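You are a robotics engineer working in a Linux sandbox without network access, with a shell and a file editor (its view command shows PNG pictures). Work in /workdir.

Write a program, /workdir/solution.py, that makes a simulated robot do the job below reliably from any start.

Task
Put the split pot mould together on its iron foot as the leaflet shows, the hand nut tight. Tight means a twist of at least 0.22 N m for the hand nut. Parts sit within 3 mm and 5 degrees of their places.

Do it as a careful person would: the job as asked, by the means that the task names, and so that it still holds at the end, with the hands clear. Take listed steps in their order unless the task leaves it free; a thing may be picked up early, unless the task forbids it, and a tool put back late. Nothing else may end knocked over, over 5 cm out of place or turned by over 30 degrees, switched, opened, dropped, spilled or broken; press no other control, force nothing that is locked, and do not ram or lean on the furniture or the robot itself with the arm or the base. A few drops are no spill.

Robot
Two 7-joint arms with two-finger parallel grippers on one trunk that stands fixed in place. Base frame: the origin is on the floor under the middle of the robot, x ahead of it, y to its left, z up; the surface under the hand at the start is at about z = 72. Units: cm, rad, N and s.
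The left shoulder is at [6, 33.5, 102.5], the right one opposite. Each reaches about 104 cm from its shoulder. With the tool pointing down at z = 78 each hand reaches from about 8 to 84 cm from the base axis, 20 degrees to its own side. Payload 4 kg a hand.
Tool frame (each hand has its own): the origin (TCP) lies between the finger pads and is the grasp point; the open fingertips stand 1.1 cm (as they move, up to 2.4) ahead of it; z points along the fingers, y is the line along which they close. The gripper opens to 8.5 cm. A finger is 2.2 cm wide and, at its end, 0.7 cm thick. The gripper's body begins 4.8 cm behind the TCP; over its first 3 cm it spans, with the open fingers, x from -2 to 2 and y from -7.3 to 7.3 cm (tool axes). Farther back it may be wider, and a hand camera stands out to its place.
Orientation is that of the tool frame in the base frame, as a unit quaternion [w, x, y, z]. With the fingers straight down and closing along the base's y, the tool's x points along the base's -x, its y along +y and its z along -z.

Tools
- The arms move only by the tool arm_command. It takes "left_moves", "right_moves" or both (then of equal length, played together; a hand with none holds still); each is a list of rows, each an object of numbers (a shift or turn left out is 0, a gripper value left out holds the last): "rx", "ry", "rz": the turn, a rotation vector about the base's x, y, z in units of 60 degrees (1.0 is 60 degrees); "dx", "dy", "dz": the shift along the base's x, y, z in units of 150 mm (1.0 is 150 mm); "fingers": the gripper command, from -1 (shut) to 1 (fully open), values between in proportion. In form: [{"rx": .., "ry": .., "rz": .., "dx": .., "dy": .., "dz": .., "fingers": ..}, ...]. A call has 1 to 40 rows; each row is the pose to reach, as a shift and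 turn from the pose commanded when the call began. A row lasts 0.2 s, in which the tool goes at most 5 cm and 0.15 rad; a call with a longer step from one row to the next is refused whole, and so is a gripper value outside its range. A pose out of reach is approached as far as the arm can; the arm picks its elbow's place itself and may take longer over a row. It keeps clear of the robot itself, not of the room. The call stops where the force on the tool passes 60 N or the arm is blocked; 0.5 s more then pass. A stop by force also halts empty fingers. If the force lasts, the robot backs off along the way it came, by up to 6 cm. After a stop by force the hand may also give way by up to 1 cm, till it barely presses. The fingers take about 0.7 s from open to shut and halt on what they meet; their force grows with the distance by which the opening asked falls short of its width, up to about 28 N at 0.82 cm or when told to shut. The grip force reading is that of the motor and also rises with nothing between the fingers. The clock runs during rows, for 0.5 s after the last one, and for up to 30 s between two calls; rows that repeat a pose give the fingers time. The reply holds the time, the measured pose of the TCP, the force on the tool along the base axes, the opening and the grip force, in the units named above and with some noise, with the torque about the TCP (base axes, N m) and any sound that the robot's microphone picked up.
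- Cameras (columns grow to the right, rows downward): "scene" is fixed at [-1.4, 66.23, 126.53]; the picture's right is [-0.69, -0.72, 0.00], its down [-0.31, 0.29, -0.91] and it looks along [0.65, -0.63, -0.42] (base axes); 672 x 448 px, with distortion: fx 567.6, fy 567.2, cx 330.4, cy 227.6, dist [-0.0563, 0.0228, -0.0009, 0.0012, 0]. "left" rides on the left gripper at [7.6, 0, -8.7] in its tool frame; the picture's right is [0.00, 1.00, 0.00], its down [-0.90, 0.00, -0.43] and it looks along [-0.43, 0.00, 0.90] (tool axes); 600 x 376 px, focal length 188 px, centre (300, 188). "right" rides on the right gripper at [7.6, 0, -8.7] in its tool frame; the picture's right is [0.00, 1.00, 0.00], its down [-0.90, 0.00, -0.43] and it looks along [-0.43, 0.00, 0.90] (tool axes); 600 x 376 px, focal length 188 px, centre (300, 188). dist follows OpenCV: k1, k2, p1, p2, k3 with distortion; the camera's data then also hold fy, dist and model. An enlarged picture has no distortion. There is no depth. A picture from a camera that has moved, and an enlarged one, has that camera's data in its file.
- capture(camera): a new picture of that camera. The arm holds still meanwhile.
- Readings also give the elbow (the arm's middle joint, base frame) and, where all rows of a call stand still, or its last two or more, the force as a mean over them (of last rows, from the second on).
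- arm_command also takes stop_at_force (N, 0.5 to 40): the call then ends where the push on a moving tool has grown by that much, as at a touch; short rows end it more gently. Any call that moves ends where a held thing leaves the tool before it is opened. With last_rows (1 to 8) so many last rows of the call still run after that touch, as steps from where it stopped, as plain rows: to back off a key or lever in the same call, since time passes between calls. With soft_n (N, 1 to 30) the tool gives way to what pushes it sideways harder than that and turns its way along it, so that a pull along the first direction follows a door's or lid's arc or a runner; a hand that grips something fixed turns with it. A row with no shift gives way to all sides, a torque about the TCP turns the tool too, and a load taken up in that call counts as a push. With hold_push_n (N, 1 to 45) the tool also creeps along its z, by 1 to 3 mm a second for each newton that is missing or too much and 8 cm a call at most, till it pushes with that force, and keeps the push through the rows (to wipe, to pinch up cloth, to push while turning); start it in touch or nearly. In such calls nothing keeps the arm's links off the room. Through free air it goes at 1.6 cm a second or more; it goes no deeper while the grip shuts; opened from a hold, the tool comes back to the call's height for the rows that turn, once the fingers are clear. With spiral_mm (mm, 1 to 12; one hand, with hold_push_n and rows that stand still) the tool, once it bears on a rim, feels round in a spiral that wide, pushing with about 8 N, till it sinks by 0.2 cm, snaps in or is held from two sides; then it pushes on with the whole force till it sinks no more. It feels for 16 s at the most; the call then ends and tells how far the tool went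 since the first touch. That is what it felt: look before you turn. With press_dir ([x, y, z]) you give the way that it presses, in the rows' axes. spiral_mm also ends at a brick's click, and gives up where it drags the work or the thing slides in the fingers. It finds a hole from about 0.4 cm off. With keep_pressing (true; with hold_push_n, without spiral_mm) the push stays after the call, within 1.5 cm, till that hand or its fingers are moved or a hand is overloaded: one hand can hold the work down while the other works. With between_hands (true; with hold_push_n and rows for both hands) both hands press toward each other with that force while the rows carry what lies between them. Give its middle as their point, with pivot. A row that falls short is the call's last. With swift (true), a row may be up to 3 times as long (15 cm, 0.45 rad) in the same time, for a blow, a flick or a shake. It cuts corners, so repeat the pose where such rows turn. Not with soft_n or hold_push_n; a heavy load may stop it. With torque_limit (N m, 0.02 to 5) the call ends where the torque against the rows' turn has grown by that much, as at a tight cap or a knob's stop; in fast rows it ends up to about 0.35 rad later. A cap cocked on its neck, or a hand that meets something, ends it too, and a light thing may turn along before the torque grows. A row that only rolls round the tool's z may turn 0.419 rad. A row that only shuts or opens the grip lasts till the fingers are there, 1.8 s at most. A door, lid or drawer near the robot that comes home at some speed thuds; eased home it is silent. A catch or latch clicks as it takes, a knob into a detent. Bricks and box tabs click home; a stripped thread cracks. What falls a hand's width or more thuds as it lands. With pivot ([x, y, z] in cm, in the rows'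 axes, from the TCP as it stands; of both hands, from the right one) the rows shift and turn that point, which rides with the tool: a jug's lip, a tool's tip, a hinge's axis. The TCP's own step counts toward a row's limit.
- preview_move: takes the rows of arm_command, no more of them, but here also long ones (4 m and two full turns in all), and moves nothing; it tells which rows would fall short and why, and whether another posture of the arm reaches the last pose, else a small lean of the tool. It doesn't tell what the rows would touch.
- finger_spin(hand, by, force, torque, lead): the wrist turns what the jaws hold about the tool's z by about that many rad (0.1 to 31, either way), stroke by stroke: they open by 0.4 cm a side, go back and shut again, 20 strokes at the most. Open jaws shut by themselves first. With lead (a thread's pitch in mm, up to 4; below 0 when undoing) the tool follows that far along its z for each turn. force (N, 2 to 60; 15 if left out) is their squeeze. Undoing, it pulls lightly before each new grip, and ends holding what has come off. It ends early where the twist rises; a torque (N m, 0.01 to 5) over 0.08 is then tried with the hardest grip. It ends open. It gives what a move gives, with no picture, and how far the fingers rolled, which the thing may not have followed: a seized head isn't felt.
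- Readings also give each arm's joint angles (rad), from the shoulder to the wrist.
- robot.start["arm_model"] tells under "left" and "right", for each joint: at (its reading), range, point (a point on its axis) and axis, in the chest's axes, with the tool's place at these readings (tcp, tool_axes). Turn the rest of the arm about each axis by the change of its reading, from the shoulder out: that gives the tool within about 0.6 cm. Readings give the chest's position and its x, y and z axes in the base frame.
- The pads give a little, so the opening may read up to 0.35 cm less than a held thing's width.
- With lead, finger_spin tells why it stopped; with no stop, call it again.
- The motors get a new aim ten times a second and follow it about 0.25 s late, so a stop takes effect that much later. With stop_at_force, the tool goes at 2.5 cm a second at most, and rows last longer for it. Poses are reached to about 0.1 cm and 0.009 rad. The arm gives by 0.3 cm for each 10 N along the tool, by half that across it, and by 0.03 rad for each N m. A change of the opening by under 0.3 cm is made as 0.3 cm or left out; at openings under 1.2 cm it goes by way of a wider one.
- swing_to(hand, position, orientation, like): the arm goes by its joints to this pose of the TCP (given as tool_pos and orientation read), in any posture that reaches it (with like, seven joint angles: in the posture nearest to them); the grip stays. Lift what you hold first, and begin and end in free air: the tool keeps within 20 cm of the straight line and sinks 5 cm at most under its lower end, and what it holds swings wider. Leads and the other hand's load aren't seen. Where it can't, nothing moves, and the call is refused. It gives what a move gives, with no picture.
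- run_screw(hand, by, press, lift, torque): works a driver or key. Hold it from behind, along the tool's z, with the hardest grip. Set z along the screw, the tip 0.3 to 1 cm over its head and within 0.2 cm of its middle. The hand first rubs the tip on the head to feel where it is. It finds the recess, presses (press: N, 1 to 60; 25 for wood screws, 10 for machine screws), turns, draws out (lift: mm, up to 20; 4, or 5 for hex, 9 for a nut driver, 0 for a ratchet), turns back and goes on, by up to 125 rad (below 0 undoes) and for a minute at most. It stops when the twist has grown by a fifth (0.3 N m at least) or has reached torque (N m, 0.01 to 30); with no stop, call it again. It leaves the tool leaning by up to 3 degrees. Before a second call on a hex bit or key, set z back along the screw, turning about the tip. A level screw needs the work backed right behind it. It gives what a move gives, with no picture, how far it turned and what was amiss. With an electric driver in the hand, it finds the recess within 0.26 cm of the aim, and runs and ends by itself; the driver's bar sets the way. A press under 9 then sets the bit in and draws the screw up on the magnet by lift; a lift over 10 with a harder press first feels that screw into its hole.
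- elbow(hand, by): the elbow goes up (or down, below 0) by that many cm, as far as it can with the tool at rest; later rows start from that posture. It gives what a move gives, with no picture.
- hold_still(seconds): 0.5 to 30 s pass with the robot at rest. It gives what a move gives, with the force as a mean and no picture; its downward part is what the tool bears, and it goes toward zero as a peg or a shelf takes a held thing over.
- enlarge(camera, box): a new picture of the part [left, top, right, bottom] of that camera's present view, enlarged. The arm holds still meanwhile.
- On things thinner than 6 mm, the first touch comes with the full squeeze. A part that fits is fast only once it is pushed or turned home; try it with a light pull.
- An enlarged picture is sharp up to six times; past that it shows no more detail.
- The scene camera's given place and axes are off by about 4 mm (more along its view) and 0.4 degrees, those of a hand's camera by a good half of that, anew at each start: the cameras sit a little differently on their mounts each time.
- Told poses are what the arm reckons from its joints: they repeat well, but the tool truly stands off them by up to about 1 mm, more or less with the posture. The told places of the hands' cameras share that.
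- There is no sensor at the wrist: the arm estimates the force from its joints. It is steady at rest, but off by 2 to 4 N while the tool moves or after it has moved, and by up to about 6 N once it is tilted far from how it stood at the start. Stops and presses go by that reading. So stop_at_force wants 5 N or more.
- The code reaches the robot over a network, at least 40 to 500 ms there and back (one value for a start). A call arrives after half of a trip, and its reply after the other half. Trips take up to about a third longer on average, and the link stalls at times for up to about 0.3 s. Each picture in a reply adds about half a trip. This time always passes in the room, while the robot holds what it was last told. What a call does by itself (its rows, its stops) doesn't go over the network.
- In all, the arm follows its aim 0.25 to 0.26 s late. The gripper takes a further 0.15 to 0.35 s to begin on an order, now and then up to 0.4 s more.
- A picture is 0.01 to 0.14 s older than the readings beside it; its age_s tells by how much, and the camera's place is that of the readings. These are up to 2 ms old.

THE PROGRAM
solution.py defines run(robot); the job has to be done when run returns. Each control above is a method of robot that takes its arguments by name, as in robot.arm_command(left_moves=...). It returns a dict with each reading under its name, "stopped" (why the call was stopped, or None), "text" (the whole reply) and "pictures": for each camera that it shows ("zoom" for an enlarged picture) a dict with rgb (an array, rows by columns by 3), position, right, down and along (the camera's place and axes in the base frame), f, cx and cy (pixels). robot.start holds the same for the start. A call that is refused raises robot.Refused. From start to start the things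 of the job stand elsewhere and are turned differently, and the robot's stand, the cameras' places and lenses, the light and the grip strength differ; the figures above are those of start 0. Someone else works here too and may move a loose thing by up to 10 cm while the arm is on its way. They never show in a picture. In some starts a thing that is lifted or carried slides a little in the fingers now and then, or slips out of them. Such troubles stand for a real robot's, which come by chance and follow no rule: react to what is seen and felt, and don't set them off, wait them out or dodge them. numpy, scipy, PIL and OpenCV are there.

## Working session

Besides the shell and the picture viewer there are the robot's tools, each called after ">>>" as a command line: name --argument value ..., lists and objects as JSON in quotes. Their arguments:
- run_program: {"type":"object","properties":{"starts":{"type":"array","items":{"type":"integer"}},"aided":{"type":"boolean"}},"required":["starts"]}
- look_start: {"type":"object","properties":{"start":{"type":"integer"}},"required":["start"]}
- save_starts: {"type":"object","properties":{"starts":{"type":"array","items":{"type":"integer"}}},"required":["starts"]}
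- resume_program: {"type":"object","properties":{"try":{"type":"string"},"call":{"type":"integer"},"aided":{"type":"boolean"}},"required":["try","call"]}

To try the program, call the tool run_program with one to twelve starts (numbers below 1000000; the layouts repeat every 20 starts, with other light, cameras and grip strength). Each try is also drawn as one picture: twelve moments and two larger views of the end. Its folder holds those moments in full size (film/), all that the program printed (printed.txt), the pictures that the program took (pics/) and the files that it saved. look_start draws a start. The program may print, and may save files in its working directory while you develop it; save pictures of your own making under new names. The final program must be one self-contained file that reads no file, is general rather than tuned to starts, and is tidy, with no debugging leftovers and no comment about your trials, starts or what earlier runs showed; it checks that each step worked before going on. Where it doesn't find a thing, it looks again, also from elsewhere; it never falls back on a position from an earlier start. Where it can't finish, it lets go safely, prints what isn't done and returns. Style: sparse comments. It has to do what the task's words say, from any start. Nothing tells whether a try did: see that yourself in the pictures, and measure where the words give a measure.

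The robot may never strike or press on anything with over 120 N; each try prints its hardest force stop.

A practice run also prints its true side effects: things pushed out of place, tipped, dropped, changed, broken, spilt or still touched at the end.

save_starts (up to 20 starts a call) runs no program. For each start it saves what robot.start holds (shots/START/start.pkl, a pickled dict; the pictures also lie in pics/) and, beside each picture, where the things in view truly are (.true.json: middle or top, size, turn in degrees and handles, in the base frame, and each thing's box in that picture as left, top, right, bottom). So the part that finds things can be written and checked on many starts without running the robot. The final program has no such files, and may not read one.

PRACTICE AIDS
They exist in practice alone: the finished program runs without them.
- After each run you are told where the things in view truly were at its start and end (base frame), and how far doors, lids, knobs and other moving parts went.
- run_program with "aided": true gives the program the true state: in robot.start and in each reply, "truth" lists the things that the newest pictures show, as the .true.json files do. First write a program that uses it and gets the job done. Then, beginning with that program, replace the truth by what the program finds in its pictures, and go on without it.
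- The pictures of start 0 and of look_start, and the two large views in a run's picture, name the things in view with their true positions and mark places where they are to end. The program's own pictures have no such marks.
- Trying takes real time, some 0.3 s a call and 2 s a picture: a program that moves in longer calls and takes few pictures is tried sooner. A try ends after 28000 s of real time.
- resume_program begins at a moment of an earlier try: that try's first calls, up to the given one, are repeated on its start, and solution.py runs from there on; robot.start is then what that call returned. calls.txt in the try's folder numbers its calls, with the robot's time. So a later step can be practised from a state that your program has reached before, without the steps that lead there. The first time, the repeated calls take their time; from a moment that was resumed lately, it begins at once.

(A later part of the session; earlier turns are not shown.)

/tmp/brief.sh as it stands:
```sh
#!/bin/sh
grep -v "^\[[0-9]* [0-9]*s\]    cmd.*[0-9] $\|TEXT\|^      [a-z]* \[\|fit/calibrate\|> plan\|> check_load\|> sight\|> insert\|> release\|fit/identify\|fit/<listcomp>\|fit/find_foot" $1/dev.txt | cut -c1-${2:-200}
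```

```bash
cd /workdir && /tmp/brief.sh runs/018_start4 200 | grep -v "search\|genexpr\|< check_load\|fit/measure/sight\|fit/confirm\|> grasp" | sed -n 1,130p
```

```text
[0 0s] > survey
[11 21s] < survey cpu 10.2 leaflet [65.85 20.64 72.  ] yaw 0.8 lean 0.0
[11 21s] > add core
[11 21s] < plan cpu 0.3 right core [32.13 -6.62 72.  ] yaw 29.7 lean 0.0 top True centre [0.  0.  4.4] z [ 0.  0. -1.] y [ 1. -0.  0.] tilt 0.00 wind 1.05 slack 13.3
[11 21s] > calibrate right
[23 52s] < calibrate cpu 0.9 mount [-0.217, 0.254, 0.268] [1.7, 2.9, 1.7] table 71.91
[23 52s] < plan cpu 0.0 right core [32.13 -6.62 71.91] yaw 29.7 lean 0.0 top True centre [0.  0.  4.4] z [ 0.  0. -1.] y [ 1. -0.  0.] tilt 0.00 wind 1.05 slack 13.3
[25 57s] < sight cpu 0.1 seat [45.598, -2.533, 73.509] -12.00
[27 60s] fit/measure/pick v[11] core [32.51 -6.7  71.91] yaw 119.7 lean 0.1 support 0.94 | true [32.4, -6.7] z[72.0, 79.0] yaw 30.0 tilt 0
[34 71s] fit/check_load/g v[12] core [32.53 -6.71 84.77] yaw 29.7 lean 0.1 support 0.93 | true [32.4, -6.7] z[84.8, 91.8] yaw 30.0 tilt 0
[36 74s] fit/check_load/g v[13] core [45.55 -2.58 84.33] yaw -11.8 lean 0.2 support 0.94 | true [45.5, -2.5] z[84.4, 91.4] yaw -12.0 tilt 0
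[37 74s] fit/check_mould/insert v[14] foot [45.61 -2.54 71.9 ] yaw 78.0 lean 0.0 support 0.95 | true [45.5, -2.5] z[72.0, 83.6] yaw -12.0 tilt 0
[38 84s]    cmd40 r {'stop_at_force': 7} [45.58 -2.58 80.1 ] F [-0.6  0.7  0.6] M [-0.32 -0.12  0.17] w 4.79 j7 0.546 STOP stopped in row 40 (right hand): the force on the tool changed by as much as w
[38 84s] < insert cpu 0.1 off [ 0.03 -0.05  0.04]
[41 86s] > add narrow
[41 86s] < plan cpu 0.7 right narrow [ 33.26 -15.1   71.91] yaw 8.2 lean 0.0 top True centre [-0.1  0.   4.4] z [ 0.  0. -1.] y [-0. -1.  0.] tilt 0.00 wind -0.69 slack 8.7
[44 92s] < sight cpu 0.3 seat [48.955, -3.233, 73.509] -11.80
[46 95s] fit/measure/pick v[18] narrow [ 33.53 -15.17  71.87] yaw 8.5 lean 0.2 support 0.97 | true [33.5, -15.1] z[72.0, 79.0] yaw 8.0 tilt 0
[50 102s] SABOTAGE foot
[53 105s] fit/check_load/g v[19] narrow [ 33.46 -15.15  84.76] yaw 8.6 lean 0.7 support 0.96 | true [33.5, -15.1] z[84.8, 91.8] yaw 9.0 tilt 0
[55 109s] fit/check_load/g v[20] narrow [52.01 -6.51 84.29] yaw 16.4 lean 0.2 support 0.94 | true [51.9, -6.4] z[84.3, 91.3] yaw 17.0 tilt 1
[56 109s] fit/check_mould/insert v[21] foot [48.61 -7.54 71.91] yaw 106.8 lean 0.0 support 0.09 | true [45.5, -2.5] z[72.0, 83.6] yaw -12.0 tilt 0
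[57 109s] TROUBLE in insert the iron foot isn't where it was seen
[57 109s] TROUBLE in add the iron foot isn't where it was seen
[57 109s] > set_down right
[59 117s]    cmd8 r {'stop_at_force': 6} [32.1  -6.73 78.6 ] F [-0.4  1.6  3.3] M [-0.51  0.08  0.04] w 3.6 j7 0.665 STOP stopped in row 7 (right hand): the force on the tool changed by as much as was
[61 120s] > survey
[71 143s] < survey cpu 0.5 leaflet [65.85 20.64 72.  ] yaw 0.8 lean 0.0
[71 143s] > add narrow
[71 143s] < plan cpu 0.0 right narrow [32.13 -6.62 71.91] yaw 98.5 lean 0.0 top True centre [-0.1  0.   4.4] z [ 0.  0. -1.] y [-0. -1.  0.] tilt 0.00 wind 0.68 slack 13.2
[74 148s] < sight cpu 0.2 seat [46.323, 0.825, 73.509] 78.16
[76 151s] fit/measure/pick v[29] narrow [32.16 -6.59 71.86] yaw 98.9 lean 0.1 support 0.97 | true [32.1, -6.5] z[72.0, 79.0] yaw 99.0 tilt 0
[83 161s] fit/check_load/g v[30] narrow [32.13 -6.64 84.73] yaw 98.9 lean 0.3 support 0.97 | true [32.0, -6.6] z[84.8, 91.8] yaw 99.0 tilt 0
[85 164s] fit/check_load/g v[31] narrow [46.31  0.97 84.42] yaw 78.3 lean 0.2 support 0.90 | true [46.2, 1.1] z[84.4, 91.4] yaw 78.0 tilt 0
[86 164s] fit/check_mould/insert v[32] foot [45.62 -2.57 71.91] yaw 168.0 lean 0.1 support 0.96 | true [45.5, -2.5] z[72.0, 83.6] yaw -12.0 tilt 0
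[87 174s]    cmd40 r {'stop_at_force': 7} [46.2   0.74 80.26] F [-0.4 -0.4  2.5] M [ 0.21 -0.12  0.03] w 3.6 j7 0.641 STOP stopped in row 40 (right hand): the force on the tool changed by as much as w
[87 174s] < insert cpu 0.1 off [0.02 0.04 0.08]
[90 176s] > add narrow
[90 176s] < plan cpu 0.5 right narrow [33.74  1.02 71.91] yaw -30.7 lean 0.0 top True centre [-0.1  0.   4.4] z [ 0.  0. -1.] y [0. 1. 0.] tilt 0.00 wind 1.47 slack 20.0
[93 180s] < sight cpu 0.2 seat [44.914, -5.864, 73.509] -101.13
[95 184s] fit/measure/pick v[36] narrow [34.15  0.94 71.8 ] yaw -32.6 lean 0.2 support 0.97 | true [34.0, 1.0] z[72.0, 79.0] yaw -33.0 tilt 0
[102 195s] fit/check_load/g v[37] narrow [34.14  0.92 84.64] yaw -32.1 lean 0.2 support 0.97 | true [34.0, 1.0] z[84.8, 91.8] yaw -33.0 tilt 0
[104 198s] fit/check_load/g v[38] narrow [44.91 -6.12 84.26] yaw -100.3 lean 0.4 support 0.96 | true [44.8, -6.0] z[84.3, 91.4] yaw -102.0 tilt 0
[105 198s] fit/check_mould/insert v[39] foot [45.63 -2.55 71.91] yaw 168.9 lean 0.2 support 0.93 | true [45.5, -2.5] z[72.0, 83.6] yaw -12.0 tilt 0
[106 208s]    cmd40 r {'stop_at_force': 7} [44.86 -5.85 80.21] F [0.  2.2 2.6] M [-0.42  0.22  0.22] w 3.6 j7 0.703 STOP stopped in row 40 (right hand): the force on the tool changed by as much as was
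[106 208s] < insert cpu 0.1 off [0.09 0.01 0.  ]
[109 211s] > add wide
[109 211s] < plan cpu 0.2 right wide [48.75 15.85 71.91] yaw 112.7 lean 0.0 top True centre [-0.03  1.9   5.  ] z [ 0.  0. -1.] y [-1.  0.  0.] tilt 0.00 wind -0.71 slack 9.3
[112 213s] < sight cpu 0.8 seat [42.228, -1.737, 73.509] 167.53
[114 218s] fit/measure/pick v[43] wide [49.1  15.78 71.99] yaw 112.1 lean 0.2 support 0.97 | true [49.0, 15.8] z[72.0, 79.0] yaw 112.0 tilt 0
[121 228s] fit/check_load/g v[44] wide [49.11 15.81 84.77] yaw 111.7 lean 0.1 support 0.95 | true [49.0, 15.9] z[84.8, 91.8] yaw 112.0 tilt 0
[123 231s] fit/check_load/g v[45] wide [42.06 -1.64 84.27] yaw 167.5 lean 0.3 support 0.97 | true [42.0, -1.6] z[84.3, 91.3] yaw 167.0 tilt 0
[124 231s] fit/check_mould/insert v[46] foot [45.62 -2.53 71.9 ] yaw 168.6 lean 0.2 support 0.91 | true [45.5, -2.5] z[72.0, 83.6] yaw -12.0 tilt 0
[125 239s]    cmd33 r {'stop_at_force': 7} [41.87 -3.56 82.93] F [-0.5  0.9  2.3] M [-0.23  0.09  0.07] w 3.07 j7 0.621 STOP stopped in row 33 (right hand): the force on the tool changed by as much as
[125 239s] < insert cpu 0.1 off [-0.04 -0.06  2.16]
[128 242s] > add wide
[128 242s] < plan cpu 0.1 left wide [35.51 36.55 71.91] yaw -41.7 lean 0.0 top True centre [-0.03 -1.9   5.  ] z [ 0.  0. -1.] y [-1.  0.  0.] tilt 0.00 wind 2.12 slack 4.4
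[129 247s] > calibrate left
[141 269s] < calibrate cpu 1.8 mount [-0.108, -0.083, -0.149] [-4.4, -0.5, 0.4] table 71.99
[141 269s] < plan cpu 0.0 left wide [35.51 36.55 71.99] yaw -41.7 lean 0.0 top True centre [-0.03 -1.9   5.  ] z [ 0.  0. -1.] y [-1.  0.  0.] tilt 0.00 wind 2.12 slack 4.4
[144 276s] < sight cpu 0.2 seat [48.931, -3.213, 73.594] -12.74
[146 280s] fit/measure/pick v[56] wide [35.55 36.51 71.78] yaw -41.8 lean 0.2 support 0.97 | true [35.4, 36.4] z[72.0, 79.0] yaw -42.0 tilt 0
[153 290s] fit/check_load/g v[57] wide [35.61 36.53 84.64] yaw -41.3 lean 0.4 support 0.95 | true [35.4, 36.4] z[84.8, 91.8] yaw -41.0 tilt 0
[155 295s] fit/check_load/g v[58] wide [49.13 -3.37 84.48] yaw -12.9 lean 0.2 support 0.95 | true [49.1, -3.4] z[84.6, 91.6] yaw -13.0 tilt 0
[156 295s] fit/check_mould/insert v[59] foot [45.61 -2.45 71.99] yaw 168.0 lean 0.1 support 0.71 | true [45.5, -2.5] z[72.0, 83.6] yaw -12.0 tilt 0
[157 303s]    cmd34 l {'stop_at_force': 7} [48.48 -5.13 82.97] F [-0.2  0.1  2. ] M [0.05 0.1  0.11] w 3.07 j7 0.942 STOP stopped in row 34 (left hand): the force on the tool changed by as much as was
[157 303s] < insert cpu 0.1 off [ 0.02 -0.06  1.86]
[160 306s] > add plate
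[160 306s] < plan cpu 1.2 left plate [35.28 14.78 71.99] yaw 3.6 lean 0.0 top True centre [0.  0.  0.7] z [ 0.  0. -1.] y [-0.5   0.87  0.  ] tilt 0.00 wind 1.75 slack 10.0
[163 310s] < sight cpu 0.3 seat [45.597, -2.519, 80.594] -1.27
[165 314s] fit/measure/pick v[63] plate [35.32 14.59 71.95] yaw 4.4 lean 0.1 support 0.87 | true [35.2, 14.6] z[72.0, 73.7] yaw 106.0 tilt 0
[172 324s] fit/check_load/g v[64] plate [35.26 14.61 84.71] yaw 4.6 lean 0.2 support 0.92 | true [35.1, 14.6] z[84.8, 86.5] yaw 106.0 tilt 0
[172 324s] SABOTAGE plate
[172 324s] > pass_over left
[177 346s] fit/check_load/g v[65] plate [41.99 -0.83 99.98] yaw -180.0 lean 90.0 support 0.94 | true [42.0, 0.1] z[95.8, 104.2] yaw 0.0 tilt 90
[186 369s] fit/check_load/g v[66] plate [ 41.99 -28.03 101.34] yaw -92.1 lean 179.8 support 0.97 | true [41.9, -27.9] z[99.5, 101.3] yaw 166.0 tilt 180
[186 369s] > set_down right
[188 378s]    cmd8 r {'stop_at_force': 6} [ 33.19 -15.2   74.45] F [ 0.4  1.  -1.4] M [-0.27  0.13 -0.1 ] w 7.03 j7 1.531 STOP stopped in row 7 (right hand): the force on the tool changed by as much a
[191 384s] TROUBLE in add dropped on purpose
[191 384s] > survey
[201 406s] sighting plate [46.65 -2.91 80.59] yaw 3.9 lean 0.0 0.03
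[201 406s] sighting plate [ 33.16 -15.2   73.69] yaw 174.8 lean 180.0 0.81
[201 406s] sighting plate [ 60.77 -38.52  73.69] yaw 171.9 lean 180.0 0.20
[201 406s] sighting plate [ 62.05 -43.62  73.69] yaw 179.9 lean 180.0 0.12
[201 406s] sighting plate [80.4   3.41 73.69] yaw -179.0 lean 180.0 0.29
[201 406s] sighting plate [ 62.93 -45.4   73.69] yaw 178.5 lean 180.0 0.10
[201 406s] sighting plate [73.99 -1.82 73.69] yaw 179.8 lean 180.0 0.05
[201 406s] > inspect
[209 423s] < inspect cpu 0.6 suspect plate [ 33.16 -15.2   73.69] yaw 174.8 lean 180.0 -> plate [ 33.19 -15.17  73.72] yaw -175.3 lean 179.5 up [ 0.01 -0.   -1.  ] | true [33.1, -15.2] z[72.0, 73.7] y
[209 423s] < survey cpu 1.9 leaflet [65.85 20.64 72.  ] yaw 0.8 lean 0.0
[209 423s] > add plate
[209 423s] < plan cpu 0.7 right plate [ 33.19 -15.17  73.72] yaw -175.3 lean 179.5 top False centre [0.   0.   0.25] z [0. 0. 1.] y [-1.  0.  0.] tilt 0.01 wind 0.82 slack 8.3
[211 429s] fit/measure/pick v[75] plate [ 33.22 -15.16  73.74] yaw -175.5 lean 179.9 support 0.96 | true [33.1, -15.2] z[72.0, 73.7] yaw -44.0 tilt 180
[218 440s] fit/check_load/g v[76] plate [ 33.24 -15.2   87.18] yaw -175.2 lean 179.7 support 0.98 | true [33.1, -15.2] z[85.4, 87.2] yaw -44.0 tilt 180
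[218 440s] > pass_over right
[224 464s] fit/check_load/g v[77] plate [41.99 -0.81 99.97] yaw 101.8 lean 89.7 support 0.98 | true [42.0, 0.1] z[94.9, 105.1] yaw 0.0 tilt 90
[234 491s] fit/check_load/g v[78] plate [41.84 28.04 98.85] yaw 2.3 lean 0.5 support 0.92 | true [41.8, 28.1] z[98.9, 100.6] yaw -129.0 tilt 0
[237 495s] < sight cpu 0.3 seat [45.508, -2.55, 80.593] -30.20
[239 498s] fit/check_load/g v[81] plate [45.48 -2.58 84.33] yaw -30.7 lean 0.0 support 0.93 | true [45.5, -2.5] z[84.4, 86.1] yaw -162.0 tilt 0
[240 498s] fit/check_mould/insert v[82] foot [45.52 -2.53 71.97] yaw 166.7 lean 0.0 support 0.79 | true [45.5, -2.5] z[72.0, 83.6] yaw -12.0 tilt 0
[241 502s]    cmd17 l {'stop_at_force': 7} [45.51 -2.52 83.65] F [ 0.  -0.3  0.7] M [-0.26  0.1   0.12] w 3.33 j7 -0.529 STOP stopped in row 17 (left hand): the force on the tool changed by as much as
[241 502s] < insert cpu 0.1 off [-0.1   0.02 -0.07]
[244 505s] > add nut
[244 505s] < plan cpu 0.1 left nut [58.46 26.44 71.99] yaw 19.3 lean 0.0 top True centre [0.   0.   0.35] z [ 0.  0. -1.] y [-0.97  0.26  0.  ] tilt 0.00 wind 1.12 slack 20.4
[247 510s] < sight cpu 1.4 seat [45.513, -2.404, 82.293] -30.66
[249 515s] fit/measure/pick v[86] nut [58.72 26.41 71.88] yaw 18.1 lean 0.7 support 0.93 | true [58.6, 26.4] z[72.0, 73.7] yaw -72.0 tilt 0
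[256 525s] fit/check_load/g v[87] nut [58.79 26.54 84.88] yaw 18.3 lean 1.6 support 0.84 | true [58.7, 26.4] z[85.1, 86.8] yaw -71.0 tilt 0
[256 525s] SABOTAGE nut
[256 525s] > pass_over left
[261 546s] fit/check_load/g v[88] nut [41.95 -0.81 99.93] yaw -179.9 lean 90.0 support 0.87 | true [41.8, 0.2] z[97.6, 102.2] yaw 179.0 tilt 90
[270 570s] fit/check_load/g v[89] nut [ 41.89 -28.06 100.73] yaw -151.1 lean 177.8 support 0.66 | true [41.9, -27.9] z[99.1, 100.9] yaw -62.0 tilt 179
[271 570s] fit/check_load/g v[90] nut [ 41.88 -28.06 100.73] yaw -150.6 lean 177.8 support 0.67 | true [41.9, -27.9] z[99.1, 100.9] yaw -62.0 tilt 179
[271 570s] > set_down right
[273 578s]    cmd8 r {'stop_at_force': 6} [ 33.23 -14.99  74.84] F [-0.9  0.2  4. ] M [-0.09 -0.17  0.15] w 3.27 j7 1.583 STOP stopped in row 8 (right hand): the force on the tool changed by as much a
[276 584s] TROUBLE in add dropped on purpose
[276 584s] > survey
[286 607s] sighting nut [45.76 -2.73 82.69] yaw 1.3 lean 0.0 0.03
[286 607s] sighting nut [27.62 24.56 71.99] yaw 7.9 lean 0.0 0.24
[286 607s] sighting nut [ 33.32 -15.11  71.99] yaw -1.5 lean 0.0 0.62
[286 607s] sighting nut [25.77 14.77 73.64] yaw 47.6 lean 90.0 0.18
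[286 607s] sighting nut [27.47 -6.34 73.69] yaw -166.1 lean 180.0 0.25
[286 607s] sighting nut [ 27.54 -19.38  71.99] yaw 27.6 lean 0.0 0.26
[286 607s] sighting nut [26.94 16.5  73.64] yaw 78.4 lean 90.0 0.17
[286 607s] > inspect
[294 625s] < inspect cpu 7.0 suspect nut [ 33.32 -15.11  71.99] yaw -1.5 lean 0.0 -> None
[294 625s] > inspect
[303 651s] < inspect cpu 6.3 suspect nut [ 27.54 -19.38  71.99] yaw 27.6 lean 0.0 -> None
[303 651s] sighting nut [48.06 -4.7  82.24] yaw 50.4 lean 90.0 0.00
[303 651s] sighting nut [48.8  -1.39 82.24] yaw 89.7 lean 90.0 0.00
[303 651s] sighting nut [46.52 -0.67 82.24] yaw -28.7 lean 90.0 0.03
```

```bash
cd /workdir/dev; wc -l p*.py; cat build.sh; cat p0_head.py p1_shapes.py p2_vision.py
```

```text
   94 p0_head.py
  174 p1_shapes.py
  183 p2_vision.py
  165 p3_find.py
  178 p4_hand.py
  263 p5_plan.py
  416 p6_job.py
 1473 total
#!/bin/sh
cd /workdir/dev
if [ "$1" = final ]; then cat p[0-9]_*.py > ../solution.py; else cat p[0-9]_*.py devlog.py $1 > ../solution.py; fi
python -m py_compile ../solution.py && rm -rf ../__pycache__
"""Puts the split pot mould together: core, narrow cheeks, wide cheeks, clamp plate, hand nut.

Parts are located by fitting edge models of them to pictures of the hand cameras.
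Units are cm and rad; poses are in the base frame.
"""
from contextlib import suppress
from functools import partial
from itertools import combinations_with_replacement, product

import cv2
import numpy as np
from scipy.spatial import ConvexHull
from scipy.spatial.transform import Rotation

X, Y, Z = np.eye(3)
DOWN = np.diag([-1.0, 1.0, -1.0])


def unit(v):
    return v / np.maximum(np.linalg.norm(v, axis=-1, keepdims=True), 1e-9)


def turn(vector):
    return Rotation.from_rotvec(vector).as_matrix()


def turn_vector(R):
    return Rotation.from_matrix(R).as_rotvec()


def onto(a, b):
    """The shortest turn that takes direction a to direction b."""
    axis = np.cross(a, b)
    if length(axis) < 1e-6:
        axis = np.cross(a, X if abs(a[0]) < 0.7 else Y)
    return turn(unit(axis) * angle_between(a, b))


def angle_between(a, b):
    return float(np.arccos(np.clip(np.dot(a, b), -1, 1)))


def spin_between(before, after):
    """The part of the turn between two orientations that goes about the vertical."""
    R = after @ before.T
    return float(np.arctan2(R[1, 0] - R[0, 1], R[0, 0] + R[1, 1]))


def wrap(angle, period=2 * np.pi):
    return (angle + period / 2) % period - period / 2


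def heading(v):
    return np.arctan2(v[1], v[0])


def flat(v):
    return np.array([v[0], v[1], 0.0])


def length(v):
    return float(np.linalg.norm(v))


def first(entry):
    return entry[0]


def second(entry):
    return entry[1]


class Pose:
    def __init__(self, p=(0, 0, 0), R=np.eye(3)):
        self.p, self.R = np.array(p, float), np.array(R, float)

    def __matmul__(self, other):
        return Pose(self.p + self.R @ other.p, self.R @ other.R)

    def __add__(self, shift):
        return Pose(self.p + shift, self.R)

    def __call__(self, points):
        return np.asarray(points) @ self.R.T + self.p

    def inverse(self):
        return Pose(-self.R.T @ self.p, self.R.T)

    def turned(self, vector, about=None):
        about = self.p if about is None else about
        R = turn(vector)
        return Pose(about + R @ (self.p - about), R @ self.R)


# ---------------------------------------------------------------- shapes

def circle(radius, count=48):
    a = np.arange(count) * 2 * np.pi / count
    return radius * np.c_[np.cos(a), np.sin(a)]


def rectangle(x0, x1, y0, y1):
    return np.array([[x0, y0], [x1, y0], [x1, y1], [x0, y1]])


def loft(outline, z0, z1, top=None):
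    top = outline if top is None else top
    return np.c_[outline, np.full(len(outline), z0)], np.c_[top, np.full(len(top), z1)]


class Shape:
    """Edge samples and convex pieces of a thing, with its origin under its middle."""

    def __init__(self, lofts, holes=(), step=0.15, symmetry=1):
        self.lofts, self.symmetry = lofts, symmetry
        self.pieces = [np.unique(ConvexHull(np.vstack(rings)).equations.round(4), axis=0) for rings in lofts]
        self.corners = np.vstack([np.vstack(rings) for rings in lofts])
        self.middle = (self.corners.min(0) + self.corners.max(0)) / 2
        self.radius = np.linalg.norm(self.corners - self.middle, axis=1).max()
        self.step = step
        self.holes = holes
        self._edges = None

    def edges(self):
        """Points, tangents, the normals of the two faces and whether they meet sharply."""
        if self._edges is None:
            rows = []
            for index, (low, high) in enumerate(self.lofts):
                others = self.pieces[:index] + self.pieces[index + 1:]
                rows += [row for row in self._samples(low, high, True) if self._exposed(row, others)]
            for low, high in self.holes:
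                rows += self._samples(low[::-1], high[::-1], False)
            P, T, A, B = np.array(rows).transpose(1, 0, 2)
            self._edges = P, T, A, B, (A * B).sum(1) < 0.88
        return self._edges

    def _samples(self, low, high, uprights):
        sides = unit(np.cross(np.roll(low, -1, 0) - low, high - low))
        rows = []
        for i, side in enumerate(sides):
            lines = [(low[i - 1], low[i], sides[i - 1], -Z), (high[i - 1], high[i], sides[i - 1], Z)]
            if uprights:
                lines.append((low[i], high[i], sides[i - 1], side))
            for a, b, *faces in lines:
                count = max(1, round(length(b - a) / self.step))
                rows += [(a + (b - a) * (k + 0.5) / count, unit(b - a), *faces) for k in range(count)]
        return rows

    @staticmethod
    def _exposed(row, others):
        point, _, a, b = row
        probes = np.array([point + 0.04 * a - 0.02 * b, point + 0.04 * b - 0.02 * a])
        return not any(((probes @ planes[:, :3].T + planes[:, 3]).max(1) < 0).any() for planes in others)


MOULD_RADIUS, CHEEK_FACE, HEIGHT = 5.0, 1.85, 7.0
CHEEK_OUT = (MOULD_RADIUS + CHEEK_FACE) / 2
DISC_TOP, POST_TOP, STUD_TOP, ROUNDING = 1.6, 8.4, 11.6, 0.1
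FLANGE_TOP, BOSS_TOP, NUT_TOP = 0.5, 1.7, 1.7
CORE_FLAT = np.arctan(0.6)  # The core also rests on a dovetail and the corner beside it, turned by this much.
CHEEKS = ("narrow", "wide")
BLOCKS = ("core", *CHEEKS)  # Their two ends are alike.


def cheek_shape(half_width):
    limit = np.arcsin(half_width / MOULD_RADIUS)
    a = np.linspace(-limit, limit, int(limit * 20))
    outline = list(MOULD_RADIUS * np.c_[np.cos(a), np.sin(a)])
    slot = [(CHEEK_FACE, 0.65), (CHEEK_FACE + 0.6, 0.86), (CHEEK_FACE + 0.6, -0.86), (CHEEK_FACE, -0.65)]
    if outline[-1][0] > CHEEK_FACE + 0.1:
        slot = [(CHEEK_FACE, half_width)] + slot + [(CHEEK_FACE, -half_width)]
    return Shape([loft(np.array(outline + slot) - [CHEEK_OUT, 0], 0, HEIGHT)])


def core_shape():
    lofts = [loft(rectangle(-1.8, 1.8, -1.8, 1.8), 0, HEIGHT)]
    tail = np.array([[1.8, -0.59], [2.4, -0.8], [2.4, 0.8], [1.8, 0.59]])
    tip = np.array([[1.8, -0.35], [2.26, -0.5], [2.26, 0.5], [1.8, 0.35]])
    for k in range(4):
        R = turn(Z * k * np.pi / 2)[:2, :2].T
        lofts += [loft(tip @ R, 0, 1, tail @ R), loft(tail @ R, 1, HEIGHT - 1), loft(tail @ R, HEIGHT - 1, HEIGHT, tip @ R)]
    return Shape(lofts, [loft(rectangle(-0.65, 0.65, -0.65, 0.65), 0, HEIGHT)], symmetry=4)


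SHAPES = {
    "foot": Shape([loft(circle(6, 160), 0, DISC_TOP - ROUNDING),
                   loft(rectangle(-0.58, 0.58, -0.58, 0.58), DISC_TOP - ROUNDING, POST_TOP - ROUNDING),
                   loft(circle(0.39, 20), POST_TOP - ROUNDING, STUD_TOP - 0.08),
                   loft(circle(0.39, 20), STUD_TOP - 0.08, STUD_TOP, circle(0.32, 20))], symmetry=4),
    "core": core_shape(),
    "narrow": cheek_shape(1.8),
    "wide": cheek_shape(np.sqrt(MOULD_RADIUS ** 2 - CHEEK_FACE ** 2)),
    "plate": Shape([loft(circle(3.6, 96), 0, FLANGE_TOP), loft(circle(1.7, 64), FLANGE_TOP, BOSS_TOP)],
                   [loft(circle(0.45, 24), 0, BOSS_TOP)], symmetry=72),
    "nut": Shape([loft(circle(1.3), 0, 0.4), loft(circle(1.7, 12), 0.4, NUT_TOP)],
                 [loft(circle(0.4, 24), 0, NUT_TOP)], symmetry=12),
    "leaflet": Shape([loft(rectangle(0, 0.1, -21, 21), 0, 26.5, rectangle(15.2, 15.3, -21, 21))], step=0.5),
}
NAMES = {"foot": "iron foot", "core": "core", "narrow": "narrow cheek", "wide": "wide cheek",
         "plate": "clamp plate", "nut": "hand nut"}


class Body:
    def __init__(self, kind, pose, shape=None):
        self.kind, self.pose, self.shape = kind, pose, shape or SHAPES[kind]

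    def at(self, pose):
        return Body(self.kind, pose, self.shape)

    @property
    def middle(self):
        return self.pose(self.shape.middle)

    @property
    def lean(self):
        return angle_between(self.pose.R[:, 2], Z)

    @property
    def corners(self):
        return self.pose(self.shape.corners)

    def inner_points(self):
        points = self.middle + 0.7 * (self.corners[::max(1, len(self.corners) // 40)] - self.middle)
        return points[self.distance(points) < 0.3]

    def overlaps(self, others):
        points = self.inner_points()
        return any((other.distance(points) < -0.1).mean() > 0.1 for other in others)

    def distance(self, points):
        """A lower bound of each point's distance from the body; below 0 inside."""
        local = self.pose.inverse()(points)
        return np.min([(local @ planes[:, :3].T + planes[:, 3]).max(1) for planes in self.shape.pieces], axis=0)

    def hides(self, points, eye):
        inverse = self.pose.inverse()
        local, eye = inverse(points), inverse(eye)
        hidden = np.zeros(len(points), bool)
        aside = np.linalg.norm(np.cross(self.shape.middle - eye, unit(local - eye)), axis=1)
        near = np.flatnonzero(aside < self.shape.radius)
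        for planes in self.shape.pieces:
            here = local[near] @ planes[:, :3].T + planes[:, 3]
            there = planes[:, :3] @ eye + planes[:, 3]
            t = here / np.where(np.abs(here - there) < 1e-9, 1e-9, here - there)
            enter = np.where(here > 0, np.where(there > 0, 2, t), 0).max(1)
            leave = np.where((there > 0) & (here <= 0), t, 1).min(1)
            hidden[near] |= enter < leave
        return hidden


def fingertip(width):
    """How far the fingertips stand ahead of the TCP at this opening."""
    return np.sqrt(5.7 ** 2 - (width / 2 - 0.52) ** 2) - 3.23


def gripper_shape(width):
    tip, half = fingertip(width), width / 2
    lofts = [loft(rectangle(-2, 2, -4.2, 4.2), -8, -4.8), loft(rectangle(-5.3, 4.5, -4.5, 4.5), -30, -8),
             loft(rectangle(6.3, 9.8, -2.4, 2.4), -24, -8)]
    for side in (np.array([1, 1]), np.array([-1, -1])):
        knee = rectangle(-1.9, 1.9, half, half + 3.1) * side
        lofts += [loft(rectangle(-1.1, 1.1, half, half + 0.7) * side, tip - 3.8, tip),
                  loft(rectangle(-1.1, 1.1, half + 0.7, half + 1.4) * side, tip - 3.8, tip - 0.6),
                  loft(knee, tip - 5.2, tip - 3.8),
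                  loft(rectangle(-1.9, 1.9, 0.5, 6.8) * side, -9, tip - 5.2, knee)]
    return Shape(lofts, step=0.6)


# ---------------------------------------------------------------- vision

def told_camera(picture):
    return Pose(picture["position"], turn(turn_vector(np.c_[picture["right"], picture["down"], picture["along"]])))


class View:
    """A picture with its camera. mount is the camera's shared correction: shift and turn in its own axes."""

    def __init__(self, picture, mount, gripper=None, load=None):
        self.rgb = picture["rgb"]
        self.height, self.width = self.rgb.shape[:2]
        self.f = picture["f"]
        self.centre = np.array([picture["cx"], picture["cy"]]) - 0.5
        self.told = told_camera(picture)
        self.mount, self.gripper, self.load = mount, gripper, load
        self.own = np.zeros(6)
        self.tone = np.log(self.rgb.astype(np.float32) + 16)
        self._fields = {}
        self.likeness = None

    @property
    def camera(self):
        fix = self.mount + self.own
        return self.told @ Pose(fix[:3], turn(fix[3:]))

    def project(self, points):
        local = self.camera.inverse()(points)
        return self.centre + self.f * local[..., :2] / np.maximum(local[..., 2:], 0.1)

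    def scale(self, point):
        return self.f / max(self.camera.inverse()(point)[2], 0.1)

    def inside(self, uv, margin=2):
        return ((uv > margin) & (uv < np.array([self.width, self.height]) - 1 - margin)).all(-1)

    def unblocked(self, points, bodies=()):
        eye = self.camera.p
        free = self.inside(self.project(points))
        for body in [*bodies, self.load] if self.load else bodies:
            free[free] &= ~body.hides(points[free], eye)
        if self.gripper is not None:
            free[free] &= ~self.gripper.hides(points[free], eye + unit(points[free].mean(0) - eye) * 2 if free.any() else eye)
        return free

    def visible_edges(self, body, others=(), stride=1):
        """Indices of the body's edge samples that this view shows."""
        P, _, A, B, sharp = body.shape.edges()
        sight = unit(body.pose.inverse()(self.camera.p) - P)
        a, b = (A * sight).sum(1), (B * sight).sum(1)
        index = np.flatnonzero(np.where(sharp, np.maximum(a, b) > 0.02, a * b < 0))[::stride]
        lifted = body.pose(P[index] + 0.03 * unit(A[index] + B[index]))
        return index[self.unblocked(lifted, [body, *others])]

    def normals(self, points, tangents):
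        along = self.project(points + 0.01 * tangents) - self.project(points)
        return unit(along)[:, ::-1] * [1, -1], np.linalg.norm(along, axis=1) / 0.01

    def edge_field(self, blur):
        """Edge direction as a doubled angle, its size saturating with the contrast."""
        blur = max(0.7, round(blur * 2) / 2)
        if blur not in self._fields:
            tone = cv2.GaussianBlur(self.tone, (0, 0), 0.5 + blur * 0.4)
            gx, gy = cv2.Sobel(tone, cv2.CV_32F, 1, 0) / 8, cv2.Sobel(tone, cv2.CV_32F, 0, 1) / 8
            weights = np.array([[0.6, 0.6, 0.6], [2, -2, 0], [0.8, 0.8, -1.6]], np.float32).T
            gx, gy = gx @ weights, gy @ weights
            field = np.dstack([(gx * gx - gy * gy).sum(2), 2 * (gx * gy).sum(2)])
            energy = (gx * gx + gy * gy).sum(2, keepdims=True)
            field /= energy + 6 * np.median(energy) + 1e-6
            self._fields[blur] = cv2.GaussianBlur(field, (0, 0), blur * 0.7)
        return self._fields[blur]

    def match(self, uv, normals, reach):
        """Offset along each normal to the likeliest edge, and that edge's strength."""
        step = max(0.5, reach / 12)
        count = int(np.ceil(reach / step)) + 1
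        offsets = np.arange(-count, count + 1) * step
        image = cv2.GaussianBlur(self.tone, (0, 0), max(0.6, step))
        profile = 0
        for shift in (-1.5, 0, 1.5):
            at = (uv + shift * max(step, 1) * normals[:, ::-1] * [1, -1])[:, None] + offsets[:, None] * normals[:, None]
            profile = profile + cv2.remap(image, at.astype(np.float32), None, cv2.INTER_LINEAR, borderMode=cv2.BORDER_REPLICATE)
        slope = np.gradient(profile / 3, axis=1) / step * max(step, 1)
        grey = slope.mean(2, keepdims=True)
        size = np.sqrt(grey[..., 0] ** 2 + 3 * ((slope - grey) ** 2).sum(2))
        before, here, after = size[:, :-2], size[:, 1:-1], size[:, 2:]
        worth = (here > before) * (here >= after) * np.sqrt(here) * np.exp(-(offsets[1:-1] / reach) ** 2)
        rows, best = np.arange(len(uv)), worth.argmax(1)
        before, here, after = before[rows, best], here[rows, best], after[rows, best]
        fine = np.clip(0.5 * (after - before) / np.maximum(2 * here - before - after, 1e-6), -0.5, 0.5)
        return offsets[1:-1][best] + fine * step, (worth[rows, best] > 0) * here ** 2 / (here ** 2 + 0.025 ** 2)


def search(body, views, axis, angles, reach, step, others=()):
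    """The best of the poses turned about the axis and shifted across it, with its score."""
    P, T = body.shape.edges()[:2]
    across = unit(np.cross(axis, Y if abs(axis[1]) < 0.7 else X))
    ticks = np.arange(-round(reach / step), round(reach / step) + 1) * step
    shifts = (ticks[:, None, None] * across + ticks[None, :, None] * np.cross(axis, across)).reshape(-1, 3)
    best, best_score = body, -1.0
    for angle in angles:
        trial = body.at(body.pose.turned(axis * angle, body.middle))
        total, count = np.zeros(len(shifts)), 0
        for view in views:
            index = view.visible_edges(trial, others, stride=3)
            if len(index) < 10:
                continue
            points = trial.pose(P[index])
            normals, stretch = view.normals(points, T[index] @ trial.pose.R.T)
            weight = np.minimum(stretch / view.scale(body.middle), 1)
            doubled = np.c_[normals[:, 0] ** 2 - normals[:, 1] ** 2, 2 * normals[:, 0] * normals[:, 1]]
            uv = view.project(points[None] + shifts[:, None]).astype(np.float32)
            field = cv2.remap(view.edge_field(0.6 * step * view.scale(body.middle)), uv, None, cv2.INTER_LINEAR)
            total += field.reshape(len(shifts), -1) @ (doubled * weight[:, None]).ravel()
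            count += weight.sum()
        score = total / (count + 10)
        if score.max() > best_score:
            best, best_score = trial.at(trial.pose + shifts[score.argmax()]), score.max()
    return best, best_score


RESTING = np.array([3, 3, 1e-3, 1e-4, 1e-4, 1])
STANDING = np.array([3, 3, 0.3, 0.02, 0.02, 1])
LOOSE = np.array([3, 3, 3, 1, 1, 1])
MOUNT_SPREAD = np.array([0.2, 0.2, 0.2, 0.004, 0.004, 0.004])
POSTURE_SPREAD = np.array([0.025, 0.025, 0.025, 0.0006, 0.0006, 0.0006])


def fit(body, views, spread=RESTING, others=(), reaches=(0.3, 0.2, 0.12, 0.08, 0.06), calibrate=False):
    """Draws the body's edges onto those of the pictures. Returns it with the share of its edges found.

    With calibrate, the mount of the views' camera is estimated too.
    """
    P, T = body.shape.edges()[:2]
    spreads = [spread] + ([MOUNT_SPREAD] + [POSTURE_SPREAD] * len(views) if calibrate else [])
    prior = 1 / np.concatenate(spreads) ** 2
    moved = np.zeros(6)
    support = 0.0
    for reach in reaches:
        matches = []
        for number, view in enumerate(views):
            index = view.visible_edges(body, others)
            if len(index) < 10:
                continue
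            points = body.pose(P[index])
            uv = view.project(points)
            normals, stretch = view.normals(points, T[index] @ body.pose.R.T)
            scale = view.scale(body.middle)
            offset, strength = view.match(uv, normals, max(reach * scale, 1.5))
            matches.append((number, view, P[index], uv + offset[:, None] * normals, normals,
                            strength, np.minimum(stretch / scale, 1), scale))
        if not matches:
            return body, 0.0
        for _ in range(3):
            state = np.concatenate([moved] + ([views[0].mount] + [view.own for view in views] if calibrate else []))
            H, g = np.diag(prior), prior * state
            found = expected = 0.0
            for number, view, local, seen, normals, strength, share, scale in matches:
                points, camera = body.pose(local), view.camera
                q = camera.inverse()(points)
                miss = ((view.project(points) - seen) * normals).sum(1)
                pull = view.f / q[:, 2:] * np.c_[normals, -(normals * q[:, :2]).sum(1) / q[:, 2]]
                world = pull @ camera.R.T
                J = np.zeros((len(miss), len(prior)))
                J[:, :6] = np.c_[world, np.cross(points - body.middle, world)]
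                if calibrate:
                    J[:, 6:12] = J[:, 12 + 6 * number:18 + 6 * number] = -np.c_[pull, np.cross(q, pull)]
                weight = strength * share / (1 + (miss / max(0.35 * reach * scale, 0.6)) ** 2) ** 2
                H += J.T @ (J * weight[:, None]) / 4
                g += J.T @ (miss * weight) / 4
                found += (share * (strength > 0.3) * (np.abs(miss) < max(0.05 * scale, 1.0))).sum()
                expected += share.sum()
            change = -np.linalg.solve(H, g)
            moved += change[:6]
            body = body.at(body.pose.turned(change[3:6], body.middle) + change[:3])
            if calibrate:
                views[0].mount += change[6:12]
                for number, view in enumerate(views):
                    view.own += change[12 + 6 * number:18 + 6 * number]
            support = found / (expected + 5)
    return body, support
```

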